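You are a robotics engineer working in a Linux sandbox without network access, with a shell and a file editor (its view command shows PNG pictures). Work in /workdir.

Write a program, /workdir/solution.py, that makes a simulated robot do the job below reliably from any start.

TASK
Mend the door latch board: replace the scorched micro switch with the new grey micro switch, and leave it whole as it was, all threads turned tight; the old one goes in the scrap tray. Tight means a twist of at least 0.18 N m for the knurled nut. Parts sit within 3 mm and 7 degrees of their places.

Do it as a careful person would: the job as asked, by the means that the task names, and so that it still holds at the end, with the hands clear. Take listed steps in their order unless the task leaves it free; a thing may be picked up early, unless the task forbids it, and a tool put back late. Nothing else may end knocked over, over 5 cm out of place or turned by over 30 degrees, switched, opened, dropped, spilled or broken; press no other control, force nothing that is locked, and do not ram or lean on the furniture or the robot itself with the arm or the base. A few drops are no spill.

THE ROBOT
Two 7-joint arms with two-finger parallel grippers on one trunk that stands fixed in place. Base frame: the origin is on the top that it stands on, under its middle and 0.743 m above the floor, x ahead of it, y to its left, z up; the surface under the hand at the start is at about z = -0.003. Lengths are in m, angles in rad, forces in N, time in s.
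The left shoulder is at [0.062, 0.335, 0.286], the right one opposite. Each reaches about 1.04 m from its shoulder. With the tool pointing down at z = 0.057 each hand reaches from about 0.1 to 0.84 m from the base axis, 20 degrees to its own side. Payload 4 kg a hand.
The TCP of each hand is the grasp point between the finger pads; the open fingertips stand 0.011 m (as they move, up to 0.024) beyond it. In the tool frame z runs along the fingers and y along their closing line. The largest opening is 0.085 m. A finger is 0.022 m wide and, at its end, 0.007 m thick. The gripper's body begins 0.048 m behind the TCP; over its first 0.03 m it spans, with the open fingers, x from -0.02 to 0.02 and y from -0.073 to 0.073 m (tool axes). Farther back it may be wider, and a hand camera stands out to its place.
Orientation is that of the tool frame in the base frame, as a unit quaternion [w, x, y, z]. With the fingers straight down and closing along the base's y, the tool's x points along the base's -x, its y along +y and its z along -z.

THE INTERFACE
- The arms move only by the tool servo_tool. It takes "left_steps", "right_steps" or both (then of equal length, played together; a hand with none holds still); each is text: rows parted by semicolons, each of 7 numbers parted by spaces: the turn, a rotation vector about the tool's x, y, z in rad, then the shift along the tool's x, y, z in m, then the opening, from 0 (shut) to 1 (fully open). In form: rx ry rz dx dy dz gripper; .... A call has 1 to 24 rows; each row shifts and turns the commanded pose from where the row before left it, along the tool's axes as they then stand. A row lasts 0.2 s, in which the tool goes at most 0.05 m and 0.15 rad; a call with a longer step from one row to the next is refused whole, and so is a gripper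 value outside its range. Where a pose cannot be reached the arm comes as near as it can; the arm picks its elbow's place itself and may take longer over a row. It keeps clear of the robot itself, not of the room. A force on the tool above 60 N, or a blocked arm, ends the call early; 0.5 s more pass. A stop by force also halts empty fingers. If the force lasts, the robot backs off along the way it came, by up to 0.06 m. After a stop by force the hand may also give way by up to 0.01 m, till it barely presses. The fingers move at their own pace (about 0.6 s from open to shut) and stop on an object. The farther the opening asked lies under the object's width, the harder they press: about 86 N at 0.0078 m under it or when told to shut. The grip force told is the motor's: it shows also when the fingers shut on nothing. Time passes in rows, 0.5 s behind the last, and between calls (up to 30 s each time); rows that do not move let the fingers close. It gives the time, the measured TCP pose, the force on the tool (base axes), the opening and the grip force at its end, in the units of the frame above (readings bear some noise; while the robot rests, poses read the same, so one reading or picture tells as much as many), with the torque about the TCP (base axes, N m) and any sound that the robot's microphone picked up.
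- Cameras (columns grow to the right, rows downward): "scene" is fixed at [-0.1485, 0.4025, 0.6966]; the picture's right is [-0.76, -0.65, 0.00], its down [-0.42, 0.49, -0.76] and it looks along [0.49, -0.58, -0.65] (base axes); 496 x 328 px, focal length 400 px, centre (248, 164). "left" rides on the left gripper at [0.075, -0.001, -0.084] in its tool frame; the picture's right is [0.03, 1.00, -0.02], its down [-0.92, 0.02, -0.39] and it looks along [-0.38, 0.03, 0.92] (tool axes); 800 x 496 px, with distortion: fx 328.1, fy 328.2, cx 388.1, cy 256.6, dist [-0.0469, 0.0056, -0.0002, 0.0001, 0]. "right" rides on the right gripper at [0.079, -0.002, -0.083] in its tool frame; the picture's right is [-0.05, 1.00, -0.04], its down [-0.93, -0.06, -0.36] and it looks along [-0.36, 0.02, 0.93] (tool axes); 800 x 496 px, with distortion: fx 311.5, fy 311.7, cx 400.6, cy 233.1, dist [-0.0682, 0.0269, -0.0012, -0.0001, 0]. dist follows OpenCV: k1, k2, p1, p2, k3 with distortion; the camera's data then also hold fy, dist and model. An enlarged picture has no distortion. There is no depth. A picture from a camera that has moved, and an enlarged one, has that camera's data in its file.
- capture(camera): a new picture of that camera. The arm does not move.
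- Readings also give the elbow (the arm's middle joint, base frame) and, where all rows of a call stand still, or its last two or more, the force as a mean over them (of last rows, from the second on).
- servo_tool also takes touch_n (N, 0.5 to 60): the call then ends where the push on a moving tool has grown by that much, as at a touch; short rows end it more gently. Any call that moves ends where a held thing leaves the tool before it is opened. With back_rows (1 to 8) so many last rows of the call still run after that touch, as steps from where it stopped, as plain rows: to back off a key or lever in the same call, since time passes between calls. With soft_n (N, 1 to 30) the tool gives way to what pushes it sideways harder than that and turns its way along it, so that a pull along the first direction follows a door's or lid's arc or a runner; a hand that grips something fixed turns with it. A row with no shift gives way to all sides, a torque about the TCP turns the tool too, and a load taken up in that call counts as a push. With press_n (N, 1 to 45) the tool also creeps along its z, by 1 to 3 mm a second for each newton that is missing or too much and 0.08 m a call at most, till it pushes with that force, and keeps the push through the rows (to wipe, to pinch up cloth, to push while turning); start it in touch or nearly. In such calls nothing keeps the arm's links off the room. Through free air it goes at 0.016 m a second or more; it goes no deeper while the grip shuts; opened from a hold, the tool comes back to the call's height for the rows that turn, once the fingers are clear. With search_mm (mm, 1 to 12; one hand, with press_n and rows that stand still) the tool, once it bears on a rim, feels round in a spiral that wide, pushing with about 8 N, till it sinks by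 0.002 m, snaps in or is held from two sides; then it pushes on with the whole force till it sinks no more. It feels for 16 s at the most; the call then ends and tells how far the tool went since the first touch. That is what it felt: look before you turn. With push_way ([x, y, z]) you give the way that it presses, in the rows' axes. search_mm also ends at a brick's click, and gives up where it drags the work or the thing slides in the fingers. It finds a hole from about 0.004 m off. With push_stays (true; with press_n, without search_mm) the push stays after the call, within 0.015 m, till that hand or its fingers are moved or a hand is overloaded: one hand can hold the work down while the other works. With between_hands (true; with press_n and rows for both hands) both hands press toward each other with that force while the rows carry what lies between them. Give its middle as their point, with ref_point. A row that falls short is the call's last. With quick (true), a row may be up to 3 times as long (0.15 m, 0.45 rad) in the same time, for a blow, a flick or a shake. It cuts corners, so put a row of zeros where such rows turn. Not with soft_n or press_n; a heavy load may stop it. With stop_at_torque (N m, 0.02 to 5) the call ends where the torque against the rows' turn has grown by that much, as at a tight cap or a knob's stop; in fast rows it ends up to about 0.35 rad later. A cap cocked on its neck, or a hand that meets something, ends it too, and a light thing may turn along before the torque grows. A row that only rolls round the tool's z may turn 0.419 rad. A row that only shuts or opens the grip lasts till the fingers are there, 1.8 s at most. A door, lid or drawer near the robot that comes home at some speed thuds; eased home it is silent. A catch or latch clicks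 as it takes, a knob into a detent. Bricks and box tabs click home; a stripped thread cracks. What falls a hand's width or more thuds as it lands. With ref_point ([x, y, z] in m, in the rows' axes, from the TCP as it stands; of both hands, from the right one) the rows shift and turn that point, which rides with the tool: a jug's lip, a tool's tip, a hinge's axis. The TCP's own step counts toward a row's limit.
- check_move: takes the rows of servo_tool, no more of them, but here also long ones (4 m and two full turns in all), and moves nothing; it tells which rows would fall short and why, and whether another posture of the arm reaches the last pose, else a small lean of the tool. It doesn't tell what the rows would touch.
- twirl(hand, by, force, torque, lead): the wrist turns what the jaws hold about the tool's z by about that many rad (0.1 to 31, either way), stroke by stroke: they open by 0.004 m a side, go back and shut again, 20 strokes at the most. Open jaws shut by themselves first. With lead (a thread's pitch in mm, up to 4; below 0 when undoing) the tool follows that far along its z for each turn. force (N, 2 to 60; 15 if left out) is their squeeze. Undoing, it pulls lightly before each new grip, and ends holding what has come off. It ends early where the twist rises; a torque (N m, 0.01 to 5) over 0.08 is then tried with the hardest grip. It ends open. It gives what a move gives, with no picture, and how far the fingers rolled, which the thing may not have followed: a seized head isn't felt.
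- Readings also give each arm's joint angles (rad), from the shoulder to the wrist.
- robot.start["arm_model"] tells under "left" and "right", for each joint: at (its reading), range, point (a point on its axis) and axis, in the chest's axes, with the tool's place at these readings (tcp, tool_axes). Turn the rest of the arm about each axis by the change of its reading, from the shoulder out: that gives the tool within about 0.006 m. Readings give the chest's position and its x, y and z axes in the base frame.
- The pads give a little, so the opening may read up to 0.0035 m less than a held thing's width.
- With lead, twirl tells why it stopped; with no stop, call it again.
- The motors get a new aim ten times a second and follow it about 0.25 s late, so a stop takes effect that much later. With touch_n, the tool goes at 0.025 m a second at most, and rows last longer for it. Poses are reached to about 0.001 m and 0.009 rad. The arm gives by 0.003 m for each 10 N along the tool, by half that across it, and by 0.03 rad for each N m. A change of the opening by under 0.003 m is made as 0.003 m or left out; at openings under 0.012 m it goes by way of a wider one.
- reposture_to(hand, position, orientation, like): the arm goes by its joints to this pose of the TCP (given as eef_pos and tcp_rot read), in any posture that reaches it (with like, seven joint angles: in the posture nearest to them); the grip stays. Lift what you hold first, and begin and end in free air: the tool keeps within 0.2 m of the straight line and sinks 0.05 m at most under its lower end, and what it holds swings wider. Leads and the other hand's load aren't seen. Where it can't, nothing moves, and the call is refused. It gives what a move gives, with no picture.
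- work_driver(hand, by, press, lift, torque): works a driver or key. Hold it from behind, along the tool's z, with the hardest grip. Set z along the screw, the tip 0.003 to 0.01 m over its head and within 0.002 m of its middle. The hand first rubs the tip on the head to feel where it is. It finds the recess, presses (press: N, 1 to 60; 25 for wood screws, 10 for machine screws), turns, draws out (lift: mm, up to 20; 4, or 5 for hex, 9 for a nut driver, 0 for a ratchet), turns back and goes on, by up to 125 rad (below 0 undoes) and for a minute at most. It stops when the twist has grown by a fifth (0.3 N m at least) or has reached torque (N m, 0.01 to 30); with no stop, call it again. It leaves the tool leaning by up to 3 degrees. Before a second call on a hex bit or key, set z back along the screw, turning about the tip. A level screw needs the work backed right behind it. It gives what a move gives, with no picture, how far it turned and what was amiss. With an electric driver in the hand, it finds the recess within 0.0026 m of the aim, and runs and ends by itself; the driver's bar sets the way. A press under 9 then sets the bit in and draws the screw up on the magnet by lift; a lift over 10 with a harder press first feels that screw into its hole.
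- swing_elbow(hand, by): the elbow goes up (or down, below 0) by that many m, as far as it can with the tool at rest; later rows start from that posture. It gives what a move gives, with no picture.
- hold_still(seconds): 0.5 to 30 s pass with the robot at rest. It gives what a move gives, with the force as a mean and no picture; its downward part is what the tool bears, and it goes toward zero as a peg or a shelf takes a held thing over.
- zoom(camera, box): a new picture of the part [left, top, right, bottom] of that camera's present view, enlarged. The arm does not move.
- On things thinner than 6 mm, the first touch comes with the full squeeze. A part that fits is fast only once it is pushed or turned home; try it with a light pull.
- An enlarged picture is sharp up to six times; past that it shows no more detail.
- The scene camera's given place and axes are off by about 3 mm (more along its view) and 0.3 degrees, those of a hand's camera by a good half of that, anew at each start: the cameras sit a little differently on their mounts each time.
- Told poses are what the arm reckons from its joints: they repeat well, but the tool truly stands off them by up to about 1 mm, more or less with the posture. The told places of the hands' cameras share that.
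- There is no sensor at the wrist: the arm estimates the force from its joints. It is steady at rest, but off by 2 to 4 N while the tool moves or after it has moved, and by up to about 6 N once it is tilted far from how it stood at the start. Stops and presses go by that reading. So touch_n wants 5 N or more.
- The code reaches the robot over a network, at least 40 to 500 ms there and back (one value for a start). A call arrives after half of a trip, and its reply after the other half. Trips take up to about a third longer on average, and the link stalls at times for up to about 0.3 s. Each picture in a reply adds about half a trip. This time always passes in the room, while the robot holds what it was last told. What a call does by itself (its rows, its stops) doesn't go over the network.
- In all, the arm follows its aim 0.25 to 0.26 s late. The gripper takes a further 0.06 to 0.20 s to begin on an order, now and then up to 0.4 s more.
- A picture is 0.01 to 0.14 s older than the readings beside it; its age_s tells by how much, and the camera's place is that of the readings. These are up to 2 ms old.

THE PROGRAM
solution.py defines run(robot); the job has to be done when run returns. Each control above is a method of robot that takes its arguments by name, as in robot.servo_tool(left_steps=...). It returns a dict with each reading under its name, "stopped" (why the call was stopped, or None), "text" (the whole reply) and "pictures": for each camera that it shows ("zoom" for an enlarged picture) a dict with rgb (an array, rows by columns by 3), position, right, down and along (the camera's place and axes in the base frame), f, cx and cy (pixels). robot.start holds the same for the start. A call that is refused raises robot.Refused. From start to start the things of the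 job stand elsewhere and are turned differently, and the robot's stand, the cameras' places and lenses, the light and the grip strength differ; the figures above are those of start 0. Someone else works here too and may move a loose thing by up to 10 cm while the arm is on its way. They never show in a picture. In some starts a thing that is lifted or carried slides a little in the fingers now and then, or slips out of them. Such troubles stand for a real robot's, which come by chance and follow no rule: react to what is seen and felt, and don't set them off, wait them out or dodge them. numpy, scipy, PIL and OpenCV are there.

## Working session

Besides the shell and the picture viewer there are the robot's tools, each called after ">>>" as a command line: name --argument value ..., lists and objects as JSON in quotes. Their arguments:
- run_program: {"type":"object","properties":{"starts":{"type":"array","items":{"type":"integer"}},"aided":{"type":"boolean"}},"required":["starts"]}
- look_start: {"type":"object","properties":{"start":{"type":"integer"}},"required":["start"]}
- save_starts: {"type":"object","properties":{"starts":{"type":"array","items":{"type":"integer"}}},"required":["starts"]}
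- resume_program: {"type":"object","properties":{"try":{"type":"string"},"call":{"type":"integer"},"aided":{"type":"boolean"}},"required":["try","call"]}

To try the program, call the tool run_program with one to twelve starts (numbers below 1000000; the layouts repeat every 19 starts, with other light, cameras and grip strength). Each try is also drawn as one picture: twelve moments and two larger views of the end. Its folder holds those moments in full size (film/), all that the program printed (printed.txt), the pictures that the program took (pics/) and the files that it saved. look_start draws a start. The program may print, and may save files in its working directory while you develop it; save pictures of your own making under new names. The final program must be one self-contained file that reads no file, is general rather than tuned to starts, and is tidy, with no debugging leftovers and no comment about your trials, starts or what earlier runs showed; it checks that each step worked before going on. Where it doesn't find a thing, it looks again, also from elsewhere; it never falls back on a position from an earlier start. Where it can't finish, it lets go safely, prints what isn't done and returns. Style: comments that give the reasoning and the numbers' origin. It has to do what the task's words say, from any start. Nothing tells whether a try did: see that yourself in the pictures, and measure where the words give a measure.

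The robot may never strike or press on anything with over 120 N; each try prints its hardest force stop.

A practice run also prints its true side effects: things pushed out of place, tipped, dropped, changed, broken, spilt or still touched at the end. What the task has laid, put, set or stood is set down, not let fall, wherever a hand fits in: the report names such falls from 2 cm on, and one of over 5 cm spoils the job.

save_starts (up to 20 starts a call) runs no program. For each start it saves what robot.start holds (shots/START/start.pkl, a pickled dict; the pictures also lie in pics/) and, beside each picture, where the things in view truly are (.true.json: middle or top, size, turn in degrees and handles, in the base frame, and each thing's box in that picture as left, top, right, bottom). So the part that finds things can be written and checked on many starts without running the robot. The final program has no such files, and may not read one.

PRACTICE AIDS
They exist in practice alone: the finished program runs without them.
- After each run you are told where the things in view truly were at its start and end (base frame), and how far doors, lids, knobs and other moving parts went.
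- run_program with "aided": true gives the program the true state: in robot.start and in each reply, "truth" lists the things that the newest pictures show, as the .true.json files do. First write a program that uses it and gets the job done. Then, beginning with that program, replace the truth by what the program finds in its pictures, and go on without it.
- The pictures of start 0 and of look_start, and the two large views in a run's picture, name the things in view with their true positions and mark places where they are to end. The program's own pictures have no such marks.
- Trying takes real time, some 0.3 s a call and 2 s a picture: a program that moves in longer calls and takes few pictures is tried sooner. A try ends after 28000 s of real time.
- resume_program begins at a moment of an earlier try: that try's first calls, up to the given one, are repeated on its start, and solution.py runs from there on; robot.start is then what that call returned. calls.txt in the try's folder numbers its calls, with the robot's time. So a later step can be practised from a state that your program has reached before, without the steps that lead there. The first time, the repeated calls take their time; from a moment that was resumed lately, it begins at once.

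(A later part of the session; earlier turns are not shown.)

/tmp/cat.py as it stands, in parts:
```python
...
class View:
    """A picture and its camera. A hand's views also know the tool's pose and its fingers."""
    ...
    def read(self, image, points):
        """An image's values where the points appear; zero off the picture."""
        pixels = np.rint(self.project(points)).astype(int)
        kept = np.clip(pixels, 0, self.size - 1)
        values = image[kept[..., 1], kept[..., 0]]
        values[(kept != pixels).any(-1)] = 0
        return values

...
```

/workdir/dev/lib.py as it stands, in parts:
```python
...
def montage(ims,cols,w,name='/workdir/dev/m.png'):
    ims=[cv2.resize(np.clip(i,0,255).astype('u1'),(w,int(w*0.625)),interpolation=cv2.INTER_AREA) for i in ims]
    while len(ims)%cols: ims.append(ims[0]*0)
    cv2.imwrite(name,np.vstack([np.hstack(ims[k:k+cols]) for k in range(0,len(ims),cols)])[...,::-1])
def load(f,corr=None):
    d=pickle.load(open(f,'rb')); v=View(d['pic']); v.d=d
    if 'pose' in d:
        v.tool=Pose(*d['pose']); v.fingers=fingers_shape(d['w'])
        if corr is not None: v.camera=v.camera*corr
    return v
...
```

```bash
cd /workdir && cat src/h_take.py src/i_nuts.py src/j_flow.py
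```

```text
    # -- taking and putting

    def load(self):
        """How far the held part reaches out along the tool's x."""
        part = self.held
        return np.abs(part.grip.inverse()(part.corners)[:, 0]).max() if part else 0.0

    def close_on(self, part, jaw):
        """Shuts the fingers, which centres and squares the part between them."""
        hand, size = self.hand, part.shape.unit
        hand.grip(0)
        if abs(hand.width - jaw.width * size) > 3 * MM:
            raise Trouble(f"the fingers missed the {part.name}")
        inside = hand.pose.inverse() * part.pose
        line, middle = inside.R @ jaw.line, inside(np.multiply(jaw.middle, size))
        inside = inside.turned(np.cross(line, Y) * np.sign(line[1]), middle).moved(-middle[1] * Y)
        self.lift(part, inside.inverse())

    def lift(self, part, grip):
        """Draws a gripped part straight up, gently in case it jams on its pins."""
        hand = self.hand
        if hand.feel(hand.aim.moved((part.lead_in + 3 * MM) * Z), 20):
            raise Trouble(f"the {part.name} does not lift off")
        part.grip, self.held, self.missing = part.squared(grip), part, None
        self.on_board.discard(part)
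        hand.rise(0.02)
        self.note_things()
        self.sight_held()

    def let_go(self):
        self.hand.grip(self.hand.width + SLACK)
        self.held = None
        self.hand.rise(HOVER)

    def homes(self, part):
        """A part's poses on the board; a nut goes on whichever way it is turned."""
        return [part.home * Pose(R=turn(k * np.pi / 8 * Z)) for k in range(16 if part.round else 1)]

    def home_cost(self, part, grip):
        """How awkward it is to put a part in with this grip. Between its neighbours the fingers
        have room to lean by about 0.3 rad."""
        if grip.R[2, 2] > -np.cos(0.32) or abs(grip.p[0]) > OFF_MIDDLE:
            return np.inf
        poses = [self.board.pose * home * grip for home in self.homes(part)]
        return self.hand.costs(poses, part.size.max() / 2).min()

    def make_room(self, part, tool, jaw):
        """Where other things are in the fingers' way, they open less or sit to one side.
        Gives a penalty, the tool's pose and the opening."""
        others = [thing for thing in (self.board, self.tray, *self.parts) if thing is not part]
        aside, options = jaw.leeway * part.shape.unit * unit(tool.R[:, 0] * [1, 1, 0]), []
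        for share, slack in itertools.product((0, 0.5, -0.5, 1, -1), (SLACK, 5 * MM)):
            pose, opening = tool.moved(share * aside), jaw.width * part.shape.unit + slack
            fingers = pose([(x * MM, side * (opening / 2 + y * MM), tip_reach(opening) - z * MM)
                            for side in (-1, 1) for x in (-11, -4, 4, 11)
                            for y, z in ((0, 1), (4, 1), (8, 1), (2, 20), (12, 20), (22, 42))])
            met = sum(thing.overhangs(fingers).sum() for thing in others)
            penalty = 2 * abs(share) + (slack < SLACK) + 8 * (met > 0) + 2 * met
            options.append((penalty, pose, opening))
            if not met:
                break
        return min(options, key=lambda option: option[0])

    def draw_out(self, part):
        """No finger fits beside a part that has fallen against the board or the tray. The shut
        fingertips bear on its top and draw it out onto the mat."""
        hand, middle = self.hand, part.pose(part.middle)
        way = min((thing.offset(middle) for thing in (self.board, self.tray)), key=norm)
        if not 0 < norm(way) < 0.025:
            return
        tips = [*middle[:2], part.pose(part.corners)[:, 2].max()] + 2 * MM * unit(way)
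        poses = [Pose(tips + tip_reach(0) * Z, pointing_down(heading(way) + side * np.pi / 2))
                 for side in (-1, 1)]
        hand.rise(HOVER)
        hand.grip(0)
        hand.feel(poses[hand.go_over(poses, 0, 0.015)].moved(-5 * MM * Z))
        hand.servo(hand.rows(hand.line(hand.aim.moved(0.025 * unit(way)), 2 * MM)), press_n=10)

    def take(self, part, homeward=False):
        """Picks a part up, if `homeward` by a grasp with which it can be put in."""
        hand, self.missing = self.hand, part
        for _ in range(3):
            poses, penalties, choices = [], [], []
            for pose, jaw, penalty in part.grasps():
                crowding, pose, opening = self.make_room(part, pose, jaw)
                poses.append(hand.leaned(pose))
                grip = part.pose.inverse() * poses[-1]
                if homeward:            # a second grasp costs 5, a further quarter turn 10 more
                    penalty += min(self.home_cost(part, grip), 5) + 10 * min(part.rest_for(grip), 2)
                penalties.append(penalty + crowding + 100 * pose.apart(poses[-1])[1] ** 2)
                choices.append((grip, jaw, opening))
            hand.set_opening(max(opening for _, _, opening in choices))
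            grip, jaw, opening = choices[hand.go_over(poses, penalties, HOVER)]
            if self.sight(part):
                break
            self.find(part)
        else:
            raise Trouble(f"the {part.name} is never where it was seen")
        goal = part.pose * grip
        hand.set_opening(opening)
        hand.move(goal.moved(0.02 * Z))
        if hand.feel(goal) and hand.pose.apart(goal)[0] > 5 * MM:
            self.draw_out(part)
            raise Trouble(f"the fingers met something over the {part.name}")
        self.close_on(part, jaw)

    def lower(self, place, clearance):
        """Lowers the held part from `clearance` over a place until it bears. Gives how far over
        the place it then is."""
        part, hand = self.held, self.hand
        goal = hand.leaned(place * part.grip)
        lowest = (goal * part.grip.inverse())(part.corners)[:, 2].min()
        goal = goal.moved((place(part.corners)[:, 2].min() - lowest) * Z)
        for _ in range(2):                              # the second go trims the aim
            hand.move(goal.moved(clearance * Z), 0.015)
        hand.feel(goal.moved(-8 * MM * Z), step=2 * MM)
        if not self.holds():
            raise Trouble(f"the {part.name} slipped out of the fingers")
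        log('lowered', (hand.pose.p - goal.p) / MM)  #DEV
        return hand.pose.p[2] - goal.p[2]

    def release_at(self, place, tilt=0.0):
        """Lets go of the held part, and sees that it lies there."""
        part = self.missing = self.held
        part.pose = Pose([*(self.hand.pose * part.grip.inverse()).p[:2], place.p[2]], place.R)
        self.let_go()
        if not self.sight(part, tilt):
            self.find(part)
        self.missing = None
        self.note_things()

    def parking_places(self, rest):
        """Poses of the held part on bare mat, and what speaks against each: being far from
        its home, and having less than 45 mm round it for the fingers."""
        part, room = self.held, self.room
        home = self.board.pose * part.home
        spots = room.ground[::2, ::2].reshape(-1, 3)
        spots = spots[norm(spots - home.p) < 0.35]
        spine = np.linspace(-0.5, 0.5, 9)[:, None] * np.diag(part.size)[part.size.argmax()]
        places, penalties = [], []
        for angle in np.arange(-6, 6) * np.pi / 6:
            axes = turn(angle * Z) @ home.R @ rest
            space = room.lookup(room.spare_ground, spots[:, None] + spine @ axes.T).min(1)
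            costs = 5 * norm(spots - home.p) + 100 * np.maximum(0.045 - space, 0) + 0.1 * abs(angle)
            for index in np.argsort(costs)[:25]:
                if space[index] > 0.02:
                    places.append(part.lying(axes, spots[index], self.board.pose.p[2]))
                    penalties.append(costs[index])
        if not places:
            raise Trouble(f"there is no room to set the {part.name} down")
        return places, penalties

    def still_bare(self, place):
        """Something may have been moved onto a spot since it was seen bare."""
        part, view = self.held, self.hand.capture()
        ground = self.room.ground * [1, 1, 0] + self.board.pose.p[2] * Z
        near = (np.abs(place.inverse()(ground) - part.middle) < part.size / 2 + 0.012).all(-1)
        near &= view.sees(ground) & ~part.shape.hides(part.pose, ground, view.camera.p, 4 * MM)
        near &= ~view.fingers.hides(view.tool, ground, view.camera.p, 4 * MM)
        taken = near & (view.read(view.mat, ground) == 0)
        self.room.filled[taken, 0] = True
        self.note_things()
        log('bare?', near.sum(), taken.sum())  #DEV
        return taken.sum() < 2

    def righting_costs(self, places):
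        """How awkward it is to take the held part up from each place by a grasp that rights it."""
        part = copy.copy(self.held)
        part.pose = places[0]
        grips = [part.pose.inverse() * pose for pose, _, _ in part.grasps()]
        grips = [grip for grip in grips if part.rest_for(grip) < part.rest_for(part.grip)]
        costs = [self.hand.costs([place * grip for place in places]) for grip in grips]
        return np.min(costs, axis=0, initial=20) if costs else 0

    def park(self):
        """Sets the held part down on the mat, as nearly upright as the grip allows."""
        part = self.held
        for _ in range(3):
            places, penalties = self.parking_places(part.rests[part.rest_for(part.grip)])
            poses = [place * part.grip for place in places]
            penalties = np.add(penalties, self.righting_costs(places))
            place = places[self.hand.go_over(poses, penalties, HOVER, self.load())]
            if not self.sight_held() or self.still_bare(place):
                break
        self.lower(place, 0.02)
        self.release_at(place)

    def roll_over(self, bar):
        """A fallen bar is too narrow to be righted on the bench. So, high over it, the idle hand
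        takes the held bar by the end that points away from the camera and rolls it upright."""
        hand, idle, size = self.hand, self.idle, bar.shape.unit
        side = np.sign(bar.grip.R[0, 0])
        along, across = side * X, unit(bar.grip.R[:, 1] * [0, -1, -1])
        end_grip = Pose(2.5 * size * Z - (65 * size + tip_reach(0.008)) * along,
                        np.column_stack([np.cross(across, along), across, along]))
        # From this pose the idle wrist can roll from -3.9 to 2 rad.
        meeting = Pose([0.33, -0.04, ALOFT + 0.03],
                       pointing_down(-np.pi / 2) @ turn(-Y) @ turn(-0.3 * Z))
        angle = (np.pi - heading(end_grip.R[2]) + 3.9) % (2 * np.pi) - 3.9
        hand.go_over([(meeting * end_grip.inverse() * bar.grip).moved(0.12 * Y)], 0, 0, self.load())
        try:
            idle.get_ready()
            idle.set_opening(0.04)
            idle.move(meeting)
            self.sight_held()
            for back in (0.05, 0):
                hand.move(meeting * Pose(back * Z) * end_grip.inverse() * bar.grip, 0.01)
            idle.grip(0)
            if idle.width < 2 * MM:
                raise Trouble("the other hand missed the keeper bar")
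            hand.grip(0.03)
            hand.move(hand.aim * Pose(-HOVER * Z))
            idle.servo([[0, 0, angle / 12, 0, 0, 0]] * 12)
            bar.grip = Pose((6.7 * size + tip_reach(0.008)) * Z, pointing_down(heading(along)))
            hand.move(idle.pose * end_grip.inverse() * bar.grip, 0.01)
            hand.grip(0)
        finally:
            idle.grip(0.04)
            with contextlib.suppress(Trouble):
                idle.move(idle.aim * Pose(-0.05 * Z))
                hand.move(hand.aim.moved(0.12 * Y))
            idle.stand_by()
        self.sight_held()

    def put_aside(self, part):
        if isinstance(part, Nut) and part in self.on_board:
            self.unscrew(part)
            self.park()
        elif any(self.board.covers(point) for point in part.pose([*part.corners, part.middle])):
            self.take(part)
            self.park()

    def fit_in(self, part):
        """Brings a part to its home on the board."""
        hand = self.hand
        if part in self.on_board:
            return
        for bearable in (4, 8, 100, 100):
            self.take(part, homeward=True)
            if part is self.bar and part.grip.R[2, 2] > -0.3 and abs(part.grip.p[0]) < OFF_MIDDLE:
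                self.roll_over(part)
            log('home cost', self.home_cost(part, part.grip))  #DEV
            if self.home_cost(part, part.grip) < bearable:
                break
            self.park()
        else:
            raise Trouble(f"no grasp of the {part.name} suits its place")
        homes = self.homes(part)
        poses = [self.board.pose * home * part.grip for home in homes]
        home = homes[hand.go_over(poses, 0, part.lead_in + 0.025, self.load())]
        place = self.sight_board(part) * home
        if not self.sight_held():
            raise Trouble(f"the {part.name} sits badly in the fingers")
        short = self.lower(place, part.lead_in + 5 * MM)
        if short > 2 * MM:                              # it stands on the tips of its pins
            before, down = hand.pose.p[2], (-hand.aim.R[2]).tolist()
            hand.servo(np.zeros((3, 6)), press_n=12, search_mm=3, push_way=down)
            log('searched', (hand.pose.p[2] - before) / MM)  #DEV
            if short + hand.pose.p[2] - before > 2 * MM:
                raise Trouble(f"the {part.name} does not go into its place")
        self.release_at(place, tilt=0 if part.round else 0.03)
        if not self.is_home(part):
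            raise Trouble(f"the {part.name} does not sit in its place")
        self.on_board.add(part)

    def in_tray(self, part):
        return self.tray.covers(part.pose(part.middle), -0.01)

    def scrap(self, part):
        """Sets a part down on the floor of the tray, in its middle."""
        tray, hand = self.tray, self.hand
        self.take(part)
        rest = min(part.rests, key=lambda axes: (axes @ part.grip.R)[2, 2])
        places = [part.lying(turn(k * np.pi / 6 * Z) @ rest, 0 * Z, TRAY_FLOOR) for k in range(12)]
        for _ in range(3):
            poses = [hand.leaned(tray.pose * place * part.grip) for place in places]
            place = places[hand.go_over(poses, 0, 0.08, self.load())]
            if self.sight(tray):
                break
            self.find(tray)
        else:
            raise Trouble("the scrap tray is never where it was seen")
        self.sight_held()
        self.lower(tray.pose * place, 0.02)
        self.release_at(tray.pose * place)
        if not self.in_tray(part):
            raise Trouble(f"the {part.name} does not lie in the tray")

    # -- the nuts

    def nut_tool(self, nut, lean, yaw):
        """The tool round a nut on its stud, with the pads' corners 1.5 mm over the bar's rib."""
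        axes = pointing_down(yaw) @ turn(lean * Y)
        height = self.board.pose.p[2] + RIB_TOP * nut.shape.unit + (1.5 + 6 * abs(lean)) * MM
        return Pose([*nut.pose.p[:2], height] - tip_reach(nut.size[0]) * axes[:, 2], axes)

    def plan_strokes(self, nut):
        """Goes over a nut and finds how the hand can turn it: (lean, least yaw, greatest yaw).
        Beside a post it leans about the line on which the fingers close, which keeps the pads
        square to the nut. Strokes of more than 3.8 rad would swing the elbow far aside."""
        hand, plans, penalties = self.hand, [], []
        yaws = heading(nut.pose.p - hand.shoulder) + np.arange(-24, 25) * 0.1
        for lean in (0, -0.08, 0.08, -0.16, 0.16, -0.24, 0.24):
            gaps = hand.gaps([self.nut_tool(nut, lean, yaw) for yaw in yaws]).min(0)
            for margin in np.arange(0.018, -0.03, -0.006):
                runs, count = ndimage.label(gaps > margin)
                for run in range(1, count + 1):
                    free = sorted(yaws[runs == run], key=lambda yaw: abs(yaw - yaws.mean()))[:39]
                    plan = lean, min(free), max(free)
                    if len(free) > 10 and plan not in plans:
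                        plans.append(plan)
                        penalties.append(2 * (lean != 0) + 10 * abs(lean) - 500 * margin
                                         + 60 / len(free))
        if not plans:
            raise Trouble(f"there is no room to turn the {nut.name}")
        hand.set_opening(nut.size[0] + SLACK)
        middles = [self.nut_tool(nut, lean, np.mean(ends)) for lean, *ends in plans]
        lean, *ends = plans[hand.go_over(middles, penalties, 0.02)]
        log('stroke', lean, ends)  #DEV
        middle = np.mean(ends)
        for side, inward in enumerate((0.15, -0.15)):
            while abs(ends[side] - middle) > 0.3 and not hand.can_follow(
                    [self.nut_tool(nut, lean, yaw) for yaw in np.linspace(middle, ends[side], 12)]):
                ends[side] += inward
        return lean, *ends

    def roll_to(self, nut, lean, yaw, height=0.0):
        """Brings the open fingers round a nut to this yaw, and trims their place. The arm dips
        in a quick roll, so the fingers hop over the bar's rib."""
        hand = self.hand
        goal = self.nut_tool(nut, lean, yaw).moved(height * Z)
        angle = hand.polar(goal)[3] - hand.polar(hand.aim)[3]
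        hand.swing(goal.turned(-angle * Z, nut.pose.p), nut.pose.p, angle, hop=5 * MM)
        hand.move(goal, 0.005)

    def sight_on_stud(self, nut, lean, first, last):
        """Measures a nut from two sides. Gives how far it stands over its tight seat."""
        seat = (self.board.pose * nut.home).moved(-THREAD * Z)
        views = []
        for yaw in np.clip((first + last) / 2 + np.array([1.2, -1.2]), first, last):
            self.roll_to(nut, lean, yaw, 0.02)
            views.append(self.hand.zoom(nut.pose(nut.corners), 8 * MM))
        fits = [fit(nut.shape, seat.moved(share * THREAD * Z), views, (2.5, 2, 1.5, 1, 0.7),
                    (2, 2, 2), (0, 0, 0)) for share in (0, 0.35, 0.7, 1)]
        pose, _, score = max(fits, key=lambda result: result[2])
        shown('on stud ' + nut.name, views[-1], nut.shape, pose, score, (pose.p - seat.p) / MM)  #DEV
        if score < nut.passing:
            raise Trouble(f"the {nut.name} is not on its stud")
        nut.pose = pose
        return pose.p[2] - seat.p[2]

    def stroke(self, nut, lean, start, end, squeeze):
        """Grips a nut with the opening `squeeze` under its width, and turns it along its thread."""
        hand = self.hand
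        self.roll_to(nut, lean, start)
        hand.grip(nut.size[0] - squeeze)
        hand.swing(self.nut_tool(nut, lean, start), nut.pose.p, end - start,
                   (end - start) / (2 * np.pi) * PITCH)
        if abs(hand.width - nut.size[0]) > 2.5 * MM:
            raise Trouble(f"the fingers lost the {nut.name}")

    def unscrew(self, nut):
        """Turns a nut until a light pull brings it along, and lifts it off."""
        hand = self.hand
        lean, first, last = self.plan_strokes(nut)
        self.sight_on_stud(nut, lean, first, last)
        rise = (last - first) / (2 * np.pi) * PITCH
        for count in range(1, int(2 * THREAD / rise)):
            self.stroke(nut, lean, first, last, 0.01)
            if count * rise > THREAD + PITCH / 2:
                # On a nut that is still fast the arm gives instead, with a pull of about 9 N.
                before = hand.pose
                hand.servo([[0, 0, 0, *(3 * MM * hand.aim.R[2])], [0] * 6])
                if hand.pose.p[2] - before.p[2] > 2 * MM:
                    break
                hand.servo([[0, 0, 0, *(-3 * MM * hand.aim.R[2])]])
            hand.grip(nut.size[0] + 0.008)
        else:
            raise Trouble(f"the {nut.name} does not come off")
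        self.missing = nut
        nut.pose = Pose([*nut.pose.p[:2], (self.board.pose * nut.home).p[2]], nut.pose.R)
        self.lift(nut, nut.pose.inverse() * before)

    def bears_twist(self, nut, lean, first, last, twist):
        """Tightens with the hardest grip; true if the arm felt that twist (N m)."""
        by = min(1.5, last - first)
        self.roll_to(nut, lean, (first + last + by) / 2)
        stopped = self.hand.control("twirl", by=by, torque=twist, lead=PITCH / MM)
        return "torque asked" in (stopped or "")

    def tighten(self, nut):
        """Runs a nut down with a light grip, which slips at about 0.2 N m once it is seated and so
        cannot harm the thread. The arm's torque reading errs by about as much as the 0.18 N m
        that the task asks. So far more is asked, twice, and in between the nut gets a hard turn
        of 0.6 rad, which by itself adds 0.2 N m (a seated nut stiffens by 0.35 N m a rad).
        Weak fingers slip before the first twist is reached; the later rounds ask less."""
        hand = self.hand
        plan = lean, first, last = self.plan_strokes(nut)
        self.sight_on_stud(nut, *plan)
        for turns, twist in ((THREAD / PITCH + 0.5, 0.5), (1, 0.4), (2, 0.35), (3, 0.3)):
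            for _ in range(int(turns * 2 * np.pi / (last - first)) + 1):
                self.stroke(nut, lean, last, first, 3 * MM)
                hand.grip(nut.size[0] + 0.008)
            if self.bears_twist(nut, *plan, twist):
                self.stroke(nut, lean, (first + last) / 2 + 0.3, (first + last) / 2 - 0.3, 0.01)
                hand.grip(nut.size[0] + 0.008)
                if self.bears_twist(nut, *plan, twist):
                    break
        else:
            raise Trouble(f"the {nut.name} does not get tight")
        if self.sight_on_stud(nut, *plan) > THREAD / 2:
            raise Trouble(f"the {nut.name} sticks short of its seat")

    # -- the whole job

    def scrap_scorched(self):
        """One that has slipped into the tray is set down anew, unless it cannot be got at."""
        if self.hand.setbacks < 4 or not self.in_tray(self.old):
            self.scrap(self.old)

    def check_switches(self):
        """The bar would not go down on a switch that was knocked off its pins."""
        self.look_down_on(self.board.pose.p, 0.22)
        for switch in (*self.switches, self.new):
            if switch is not self.old and not (self.sight(switch, 0.03) and self.is_home(switch)):
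                self.find(switch)
                self.fit_in(switch)
                self.look_down_on(self.board.pose.p, 0.22)

    def check_scrap(self):
        """Someone may have moved the tray or the old switch in the meantime."""
        self.look_down_on(self.tray.pose.p, 0.25)
        for thing in (self.tray, self.old):
            if not self.sight(thing):
                self.find(thing)
        if not self.in_tray(self.old):
            self.scrap(self.old)

    def recover(self):
        """Backs off upward. What is still held is set down, and what was lost is looked for."""
        hand, part = self.hand, self.held
        hand.servo(np.zeros((3, 6)))                    # lets empty fingers close
        if self.holds():
            hand.rise(HOVER)
            self.sight_held()
            self.park()
        else:
            if part is not None:
                part.pose, self.missing = hand.pose * part.grip.inverse(), part
            self.let_go()
        if self.missing is not None:
            self.find(self.missing)
            self.missing = None

    def attempt(self, step):
        """Runs a step until it has worked: nine times at most, or until the whole bench has been
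        searched in vain twice. Whatever breaks it off, be it a refusal or a picture with nothing
        to compute from, the way on is the same."""
        troubles = []
        while len(troubles) < 9 and sum(isinstance(trouble, Lost) for trouble in troubles) < 2:
            self.hand.setbacks = len(troubles)
            try:
                if troubles:
                    self.recover()
                step()
                return True
            except Exception as trouble:
                print(f"Setback: {trouble}")
                log('SETBACK', repr(trouble), '>'.join(f.name for f in traceback.extract_tb(trouble.__traceback__)))  #DEV
                troubles.append(trouble)
        return False

    def withdraw(self):
        """Leaves an unfinished job with nothing in the hand and the hand clear."""
        hand = self.hand
        with contextlib.suppress(Trouble, self.robot.Refused):
            if self.holds():
                self.park()
        with contextlib.suppress(Trouble, self.robot.Refused):
            if self.holds():                            # down onto whatever lies below
                hand.feel(hand.aim.moved(-hand.aim.p[2] * Z))
            self.let_go()
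            hand.rise(CARRY)

    def steps(self):
        return [
            ("clear the view", self.clear_view),
            ("find the board, the tray and the new switch", self.survey),
            ("take off the first nut", lambda: self.put_aside(self.nuts[0])),
            ("take off the second nut", lambda: self.put_aside(self.nuts[1])),
            ("take off the keeper bar", lambda: self.put_aside(self.bar)),
            ("put the scorched switch in the tray", self.scrap_scorched),
            ("put in the new switch", lambda: self.fit_in(self.new)),
            ("see that all switches sit in their seats", self.check_switches),
            ("put back the keeper bar", lambda: self.fit_in(self.bar)),
            ("put on the first nut", lambda: self.fit_in(self.nuts[0])),
            ("put on the second nut", lambda: self.fit_in(self.nuts[1])),
            ("tighten the second nut", lambda: self.tighten(self.nuts[1])),
            ("tighten the first nut", lambda: self.tighten(self.nuts[0])),
            ("see that the old switch lies in the tray", self.check_scrap),
            ("take the hand away", self.hand.draw_in)]


def run(robot):
    job = Job(robot)
    steps = job.steps()
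    for done, (_, step) in enumerate(steps):
        if not job.attempt(step):
            job.withdraw()
            print("Not done: " + "; ".join(name for name, _ in steps[done:]))
            return
    print("The board is mended.")
```

```bash
cd /workdir && ls runs/026_start206/pics | sed -n 1,200p | grep png | tr '\n' ' '; echo; sed -n 275,292p runs/026_start206/calls.txt | cut -c1-220; cat dev/pm.py; cat dev/ed.py; cat dev/wrap.py
```

```text
000_left.png 000_right.png 000_scene.png 008_scene.png 011_left.png 012_zoom.png 017_left.png 020_left.png 024_left.png 027_left.png 031_left.png 035_left.png 036_zoom.png 039_left.png 040_zoom.png 044_left.png 045_zoom.png 049_left.png 050_zoom.png 059_zoom.png 063_zoom.png 141_zoom.png 145_zoom.png 146_left.png 153_zoom.png 161_zoom.png 164_zoom.png 236_zoom.png 240_zoom.png 241_left.png 247_zoom.png 250_zoom.png 257_zoom.png 260_zoom.png 261_left.png 267_zoom.png 271_zoom.png 277_zoom.png 280_zoom.png 281_zoom.png 287_zoom.png 291_left.png 294_left.png 295_zoom.png 296_zoom.png 297_zoom.png 298_zoom.png 299_zoom.png 300_zoom.png 301_zoom.png 302_zoom.png 303_zoom.png 304_zoom.png 305_zoom.png 308_left.png 309_zoom.png 313_left.png 314_zoom.png 317_left.png 318_zoom.png 321_left.png 324_left.png 327_left.png 330_left.png 333_left.png 337_left.png 340_left.png 343_left.png 347_left.png 350_left.png 351_zoom.png 352_zoom.png 354_zoom.png 355_zoom.png 356_zoom.png 358_zoom.png 359_zoom.png 360_zoom.png 361_zoom.png 362_zoom.png 363_zoom.png 364_zoom.png 365_zoom.png 366_zoom.png 368_zoom.png 369_zoom.png 372_left.png 373_zoom.png 376_left.png 377_zoom.png 380_left.png 381_zoom.png 384_left.png 385_zoom.png 392_zoom.png 402_left.png 405_left.png 406_zoom.png 409_left.png 410_zoom.png 
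275 494.8 s zoom
276 495.2 s check_move
277 500.5 s servo_tool
278 500.7 s capture
279 501.2 s check_move
280 504.9 s servo_tool
281 505.1 s capture
282 505.6 s check_move
283 509.2 s servo_tool
284 509.4 s capture
285 509.9 s check_move
286 512.6 s servo_tool
287 512.8 s capture
288 513.3 s check_move
289 516.0 s servo_tool
290 516.1 s capture
291 516.6 s check_move
292 520.1 s servo_tool
import sys,pickle,numpy as np,os
from PIL import Image, ImageDraw
cols=int(sys.argv[1]); w=int(sys.argv[2]); fs=sys.argv[3:]
ims=[]
for f in fs:
    if f.endswith('.pkl'):
        d=pickle.load(open(f,'rb')); im=Image.fromarray(d['pic']['rgb'])
    else: im=Image.open(f).convert('RGB')
    im=im.resize((w,int(im.height*w/im.width)),Image.LANCZOS); ImageDraw.Draw(im).text((3,3),f.replace('runs/','').replace('/pics',''),fill=(255,255,0)); ims.append(im)
h=max(i.height for i in ims); rows=-(-len(ims)//cols)
M=Image.new('RGB',(cols*w,rows*h))
for k,im in enumerate(ims): M.paste(im,((k%cols)*w,(k//cols)*h))
M.save('/workdir/dev/m.png')
def sub(f,a,b):
    import glob
    f=glob.glob('/workdir/src/'+f+'*.py')[0]
    s=open(f).read(); assert s.count(a)==1,(f,a,s.count(a)); open(f,'w').write(s.replace(a,b))
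def between(f,a,z,b):
    import glob
    f=glob.glob('/workdir/src/'+f+'*.py')[0]
    s=open(f).read(); assert s.count(a)==1,(f,a,s.count(a)); i=s.index(a); j=s.index(z,i+1) if z else len(s); open(f,'w').write(s[:i]+b+s[j:])


# ======== development wrapper (not part of the final program)
import pickle, time, traceback
np.set_printoptions(precision=3, suppress=True, linewidth=200, legacy='1.25')
_LOG = open('log.txt', 'w'); _S = dict(n=0, truth={}, last=None)
def wrap(a): return (a + np.pi) % (2 * np.pi) - np.pi
def _f(a):
    if isinstance(a, (float, np.floating)): return '%.4g' % a
    if isinstance(a, (list, tuple, np.ndarray)): return '[' + ' '.join(_f(x) for x in np.round(np.ravel(a), 3)) + ']'
    return str(a)
def log(*a): print('   ', *map(_f, a), file=_LOG, flush=True)
def shown(tag, v, shape, pose, score, *more):
    im = (255 * (v.rgb / 255) ** 0.7).astype('u1'); P, n, _ = v.outline(shape, pose)
    for x in v.project(P): cv2.circle(im, tuple(np.round(x * 8).astype(int)), 12, (255, 0, 255), -1, cv2.LINE_AA, 3)
    cv2.putText(im, '%d %s %.2f' % (_S['n'], tag, score), (5, 485), 0, 0.9, (255, 255, 0), 2)
    cv2.imwrite('o%03d_%s.jpg' % (_S['n'], tag.replace(' ', '_')), im[..., ::-1], [cv2.IMWRITE_JPEG_QUALITY, 80])
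    lo, hi = shape.samples[:, 0].min(0) * [1, 1, 0], shape.samples[:, 0].max(0); c = pose((lo + hi) / 2)
    key = 'keeper' if tag.startswith('board') or 'bar' in tag else 'nut' if 'nut' in tag else 'tray' if 'tray' in tag else 'micro'
    if tag.startswith('board'): c = pose([0, 0, 33.55 * shape.unit])
    T = [t for t in _S['truth'] if key in t['name'] and 'centre' in t]; e = ''
    if T and 'near' not in tag:
        t = min(T, key=lambda t: norm(t['centre'] - c)); e = 'ERR %s yaw %.1f/%s tilt %.1f/%s' % (_f(np.round((c - t['centre']) / MM, 1)), np.degrees(wrap(pose.yaw - (np.pi / 2 if key == 'micro' else 0))), t['yaw'], np.degrees(np.arccos(min(1, pose.R[2, 2]))), t['tilt'])
        if tag == 'board': e += ' size %s' % t['size'][0]
    log(tag, 'score %.2f' % score, pose.p, *[np.round(m, 2) for m in more], e)
class _Spy:
    def __init__(s, r): s._r = r; s.start = r.start; s.Refused = r.Refused
    def __getattr__(s, name):
        def call(**k):
            try: r = getattr(s._r, name)(**k)
            except s.Refused as e:
                print('REFUSED', name, e, file=_LOG, flush=True); raise
            _S['n'] += 1
            if r.get('pictures'): _S['truth'] = r.get('truth') or []
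            side = 'right' if 'right_steps' in k or k.get('hand') == 'right' else 'left'
            o = {a: b for a, b in k.items() if a not in ('left_steps', 'right_steps', 'hand', 'position', 'orientation', 'like', 'push_way')}
            if name in ('capture', 'zoom'): return r
            if name == 'check_move':
                if 'short' in r['text'] and side + ' hand would fall short' in r: print(_S['n'], 'check', r['text'][:230], file=_LOG, flush=True)
                return r
            rows = k.get(side + '_steps', '').split(';')
            ex = ['TOUCH' if 'changed by as much' in x else x[:300] for x in r['text'].split('\n') if not x.startswith(('left', 'right', 'chest', 'time'))]
            print(_S['n'], 't%.0f' % r['time_s'], name[:5], side[0], len(rows), rows[-1][-6:-2], o or '', _f(np.array(r[side + '_eef_pos']) * 1e3), 'F', _f(r[side + '_wrist_force']), 'Tz', r[side + '_torque'][2], 'w', r[side + '_gripper_width'], r[side + '_grasp_force'], 'q3,7', _f(np.round(r[side + '_joint angles'][2::4], 2)), 'el', _f(np.round(r[side + '_elbow'], 2)), ex or '', file=_LOG, flush=True)
            return r
        return call
_view = Hand.view; _VIEWS = {}
def _keep(self, picture):
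    v = _view(self, picture); _VIEWS[_S['n']] = (v.camera.p, v.camera.R, v.tool.p, v.tool.R, self.width, _S['truth']); return v
Hand.view = _keep
_run = run
def run(robot):
    try: _run(_Spy(robot))
    except Exception:
        print(traceback.format_exc(), file=_LOG, flush=True); print(traceback.format_exc()[-300:])
    finally:
        log('cpu', time.process_time()); pickle.dump(_VIEWS, open('views.pkl', 'wb'))
```

```bash
cd /workdir && P=runs/026_start206/pics && python3 dev/pm.py 2 700 $P/271_zoom.png $P/277_zoom.png $P/281_zoom.png $P/287_zoom.png
```

```text
(no output)
```

View /workdir/dev/m.png

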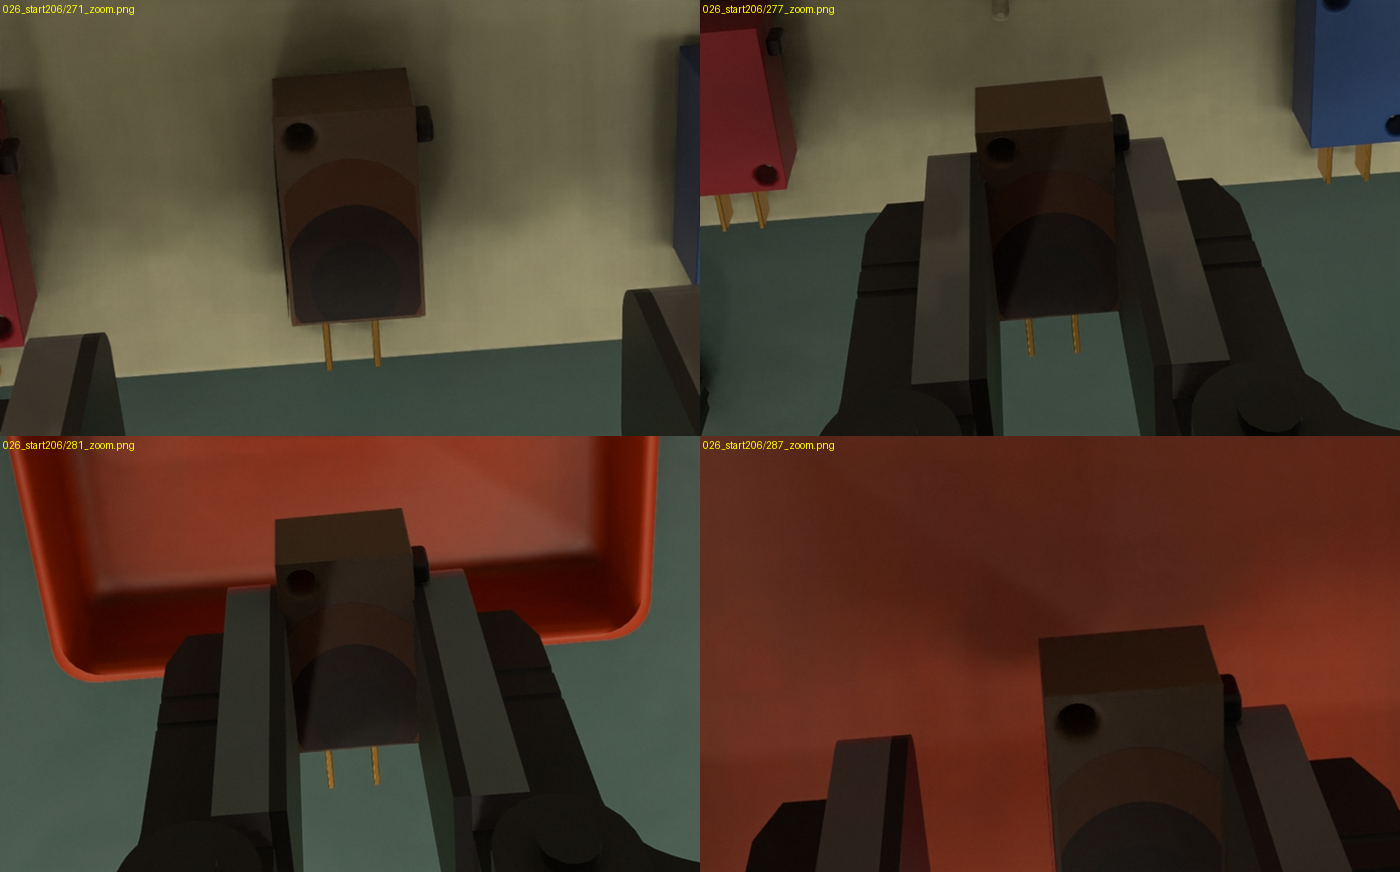

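```bash
cd /workdir && ls runs/026_start201 runs/026_start201/film; cat runs/026_start201/printed.txt | head -30; ls runs/026_start201/pics | grep left.png | tr '\n' ' '; sed -n 1,60p dev/lib.py
```

```text
runs/026_start201:
calls.txt
film
film.png
pics
printed.txt
solution.py

runs/026_start201/film:
00_0s.png
01_26s.png
02_45s.png
03_72s.png
04_97s.png
05_130s.png
06_153s.png
07_195s.png
08_242s.png
09_291s.png
10_320s.png
11_359s.png
Setback: the new switch was not found
Setback: the latch board was not found
Setback: the latch board was not found
Setback: the latch board was not found
Setback: the latch board was not found
Setback: the latch board was not found
Setback: the latch board was not found
Setback: the latch board was not found
Setback: the latch board was not found
Not done: find the board, the tray and the new switch; take off the first nut; take off the second nut; take off the keeper bar; put the scorched switch in the tray; put in the new switch; see that all switches sit in their seats; put back the keeper bar; put on the first nut; put on the second nut; tighten the second nut; tighten the first nut; see that the old switch lies in the tray; take the hand away
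000_left.png 011_left.png 016_left.png 020_left.png 024_left.png 027_left.png 031_left.png 035_left.png 039_left.png 044_left.png 049_left.png 054_left.png 061_left.png 065_left.png 068_left.png 072_left.png 075_left.png 079_left.png 082_left.png 086_left.png 090_left.png 095_left.png 099_left.png 105_left.png 122_left.png 126_left.png 136_left.png 152_left.png 168_left.png 174_left.png 189_left.png 205_left.png 214_left.png 228_left.png 230_left.png 231_left.png 232_left.png 233_left.png 234_left.png 239_left.png 241_left.png 242_left.png 243_left.png 244_left.png 245_left.png 250_left.png 252_left.png 253_left.png 254_left.png 255_left.png 256_left.png 261_left.png 263_left.png 264_left.png 265_left.png 266_left.png 267_left.png 272_left.png 274_left.png 275_left.png 276_left.png 277_left.png 278_left.png 283_left.png 285_left.png 286_left.png 287_left.png 288_left.png 289_left.png 294_left.png 296_left.png 297_left.png 298_left.png 299_left.png 300_left.png 305_left.png 307_left.png 308_left.png 309_left.png 310_left.png 311_left.png import glob,pickle,json,time,sys
open('/tmp/cat.py','w').write(''.join(open(_f).read() for _f in sorted(glob.glob('/workdir/src/*.py')))); exec(compile(open('/tmp/cat.py').read(),'/tmp/cat.py','exec'))
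def log(*a): print(*a)
def shown(*a): pass
np.set_printoptions(precision=4,suppress=True,linewidth=160)
def montage(ims,cols,w,name='/workdir/dev/m.png'):
    ims=[cv2.resize(np.clip(i,0,255).astype('u1'),(w,int(w*0.625)),interpolation=cv2.INTER_AREA) for i in ims]
    while len(ims)%cols: ims.append(ims[0]*0)
    cv2.imwrite(name,np.vstack([np.hstack(ims[k:k+cols]) for k in range(0,len(ims),cols)])[...,::-1])
def load(f,corr=None):
    d=pickle.load(open(f,'rb')); v=View(d['pic']); v.d=d
    if 'pose' in d:
        v.tool=Pose(*d['pose']); v.fingers=fingers_shape(d['w'])
        if corr is not None: v.camera=v.camera*corr
    return v
def overlay(v,shape,pose,crop=True):
    im=(255*(v.rgb/255)**0.7).astype('u1'); P,n,_=v.outline(shape,pose); u=v.project(P)
    k=1
    if crop and len(u):
        c=(u.min(0)+u.max(0))/2; h=max((u.max(0)-u.min(0))/[1.6,1])*0.65; k=250/h
        im=cv2.warpAffine(im,np.array([[k,0,400-k*c[0]],[0,k,250-k*c[1]]]),(800,500)); u=(u-c)*k+[400,250]
    for x in u: cv2.circle(im,tuple(np.round(x*8).astype(int)),14,(255,0,255),-1,cv2.LINE_AA,3)
    return im
def run_views(run,limit=999):
    """hand views of a dev run, in order: v.call, v.zoomed, v.truth"""
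    V=pickle.load(open(run+'/views.pkl','rb')); fs=[f for f in sorted(glob.glob(run+'/pics/*.png'),key=lambda f:int(f.split('/')[-1].split('_')[0])) if '000_' not in f and 'scene' not in f]
    out=[]
    for (n,(cp,cR,tp,tR,w,T)),f in list(zip(sorted(V.items()),fs))[:limit]:
        j=f[:-4]+'.json'; import os
        d=json.load(open(j if os.path.exists(j) else run+'/pics/000_left.json')); d=d.get('camera',d) if isinstance(d.get('camera'),dict) else d
        d['rgb']=cv2.imread(f)[...,::-1]; v=View(d); v.camera=Pose(cp,cR); v.tool=Pose(tp,tR); v.fingers=fingers_shape(w); v.call=n; v.zoomed='zoom' in f; v.truth=T; v.file=f; out.append(v)
    return out
def true_board(views):
    b=[t for v in views for t in v.truth if t['name']=='keeper bar'][0]; s=b['size'][0]/0.18
    return Pose(np.subtract(b['centre'],[0,0,0.03355*s]),turn(np.radians(b['yaw'])*Z)),s
```

```bash
cd /workdir && cat > /tmp/t6.py <<'E'
exec(open('dev/lib.py').read())
ims=[]
for n in ['011','020','079','082','152','168','174','189','205']:
    f='runs/026_start201/pics/%s_left.png'%n
    d=json.load(open(f[:-4]+'.json')); d=d.get('camera',d) if isinstance(d.get('camera'),dict) else d
    d['rgb']=cv2.imread(f)[...,::-1]; v=View(d)
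    if n=='011': g=v.green
    v.green=g
    im=(255*(v.rgb/255)**0.7); im[v.bare>0]=im[v.bare>0]*0.7+[70,0,70]
    im=im.astype('u1').copy(); cv2.putText(im,n,(5,30),0,1,(255,255,0),2); ims.append(im); print(n,v.camera.p)
montage(ims,3,560)
E
python3 /tmp/t6.py
```

```text
011 [0.3427 0.0643 0.481 ]
020 [ 0.3743 -0.2238  0.4571]
079 [ 0.1629 -0.1631  0.4541]
082 [0.0349 0.1269 0.4529]
152 [ 0.3532 -0.0455  0.2537]
168 [0.2394 0.1268 0.2536]
174 [ 0.1626 -0.1613  0.2528]
189 [0.0381 0.1269 0.2527]
205 [ 0.0615 -0.1714  0.2532]
```

View /workdir/dev/m.png

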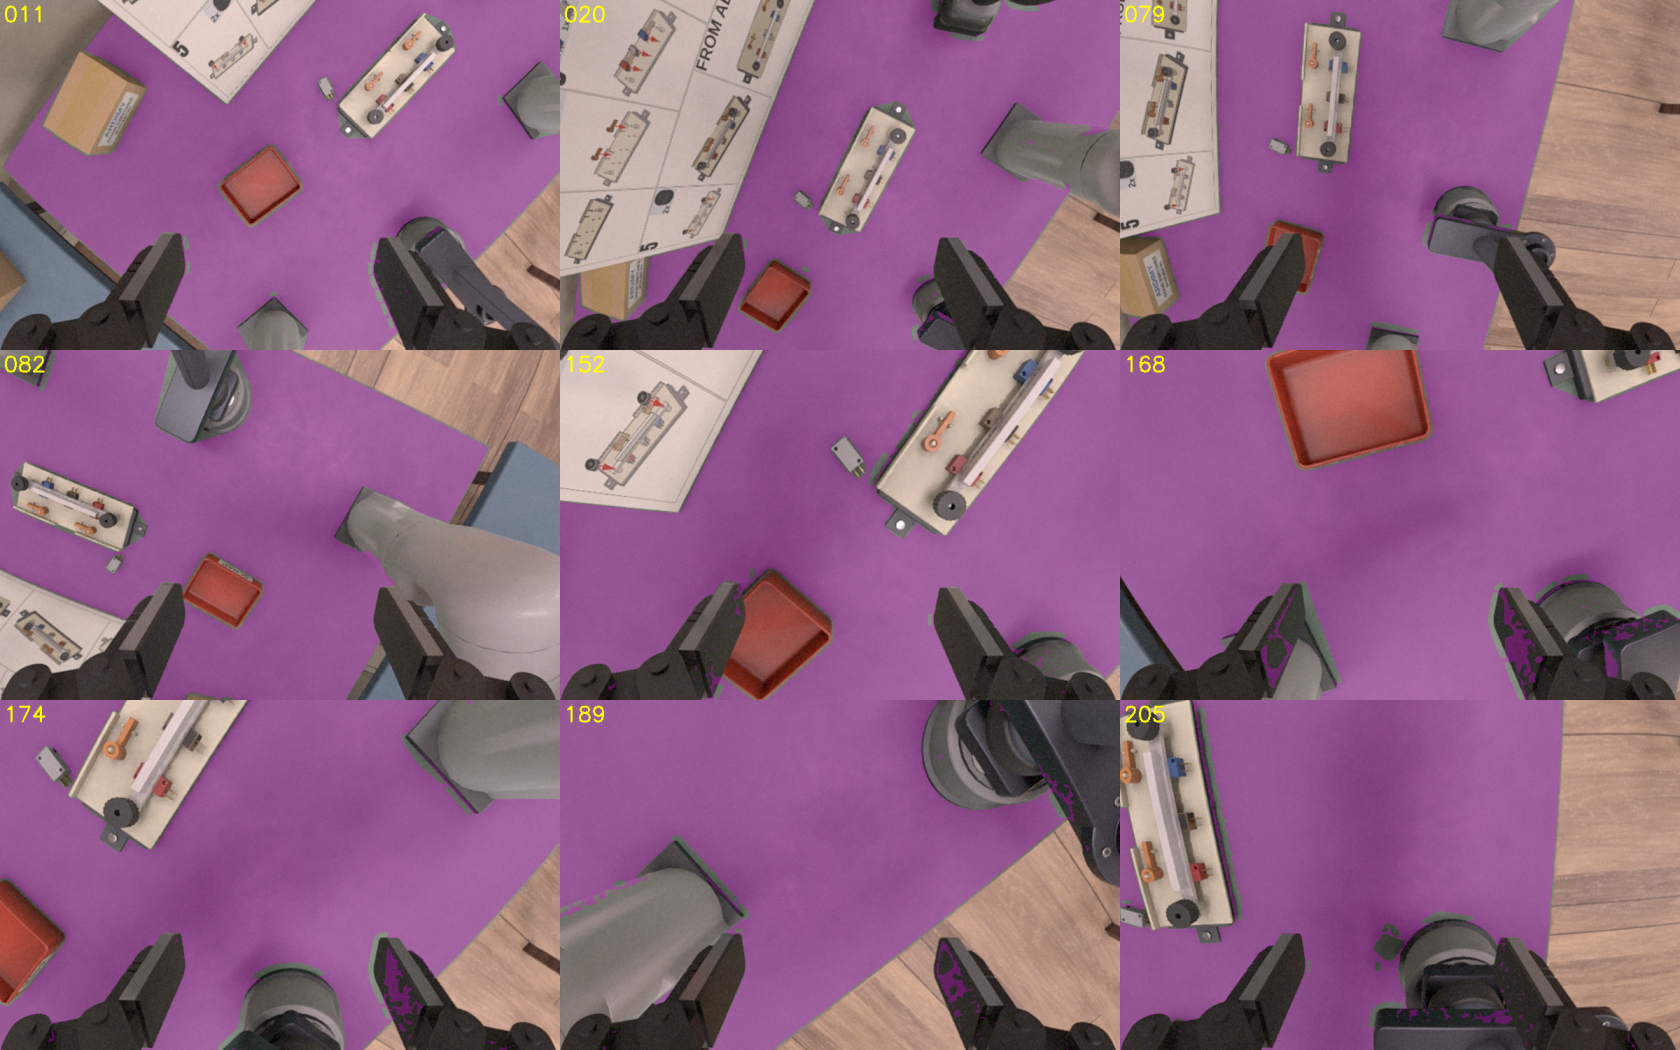

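```bash
cd /workdir && R=runs/026_start201 && python3 dev/pm.py 3 520 $R/pics/016_left.png $R/pics/090_left.png $R/pics/214_left.png $R/pics/228_left.png $R/film/08_242s.png $R/film/09_291s.png $R/film/00_0s.png $R/film/04_97s.png $R/film/11_359s.png; for n in 016 086 090 095 099 214 228; do python3 -c "
import json;d=json.load(open('$R/pics/${n}_left.json'));d=d.get('camera',d) if isinstance(d.get('camera'),dict) else d;print('$n',d['position'],d['along'])"; done
```

```text
016 [0.2552, -0.3721, 0.4585] [-0.0542, 0.1928, -0.9797]
086 [0.0604, -0.172, 0.4541] [0.1112, 0.201, -0.9732]
090 [0.1548, -0.4242, 0.4551] [0.2655, -0.2579, -0.929]
095 [0.0665, -0.1754, 0.3002] [0.1078, 0.2038, -0.9731]
099 [-0.0631, 0.102, 0.4011] [0.1733, 0.1435, -0.9744]
214 [0.1615, -0.4637, 0.2598] [0.1196, 0.1324, -0.984]
228 [0.162, -0.4611, 0.2873] [0.1188, 0.1261, -0.9849]
```

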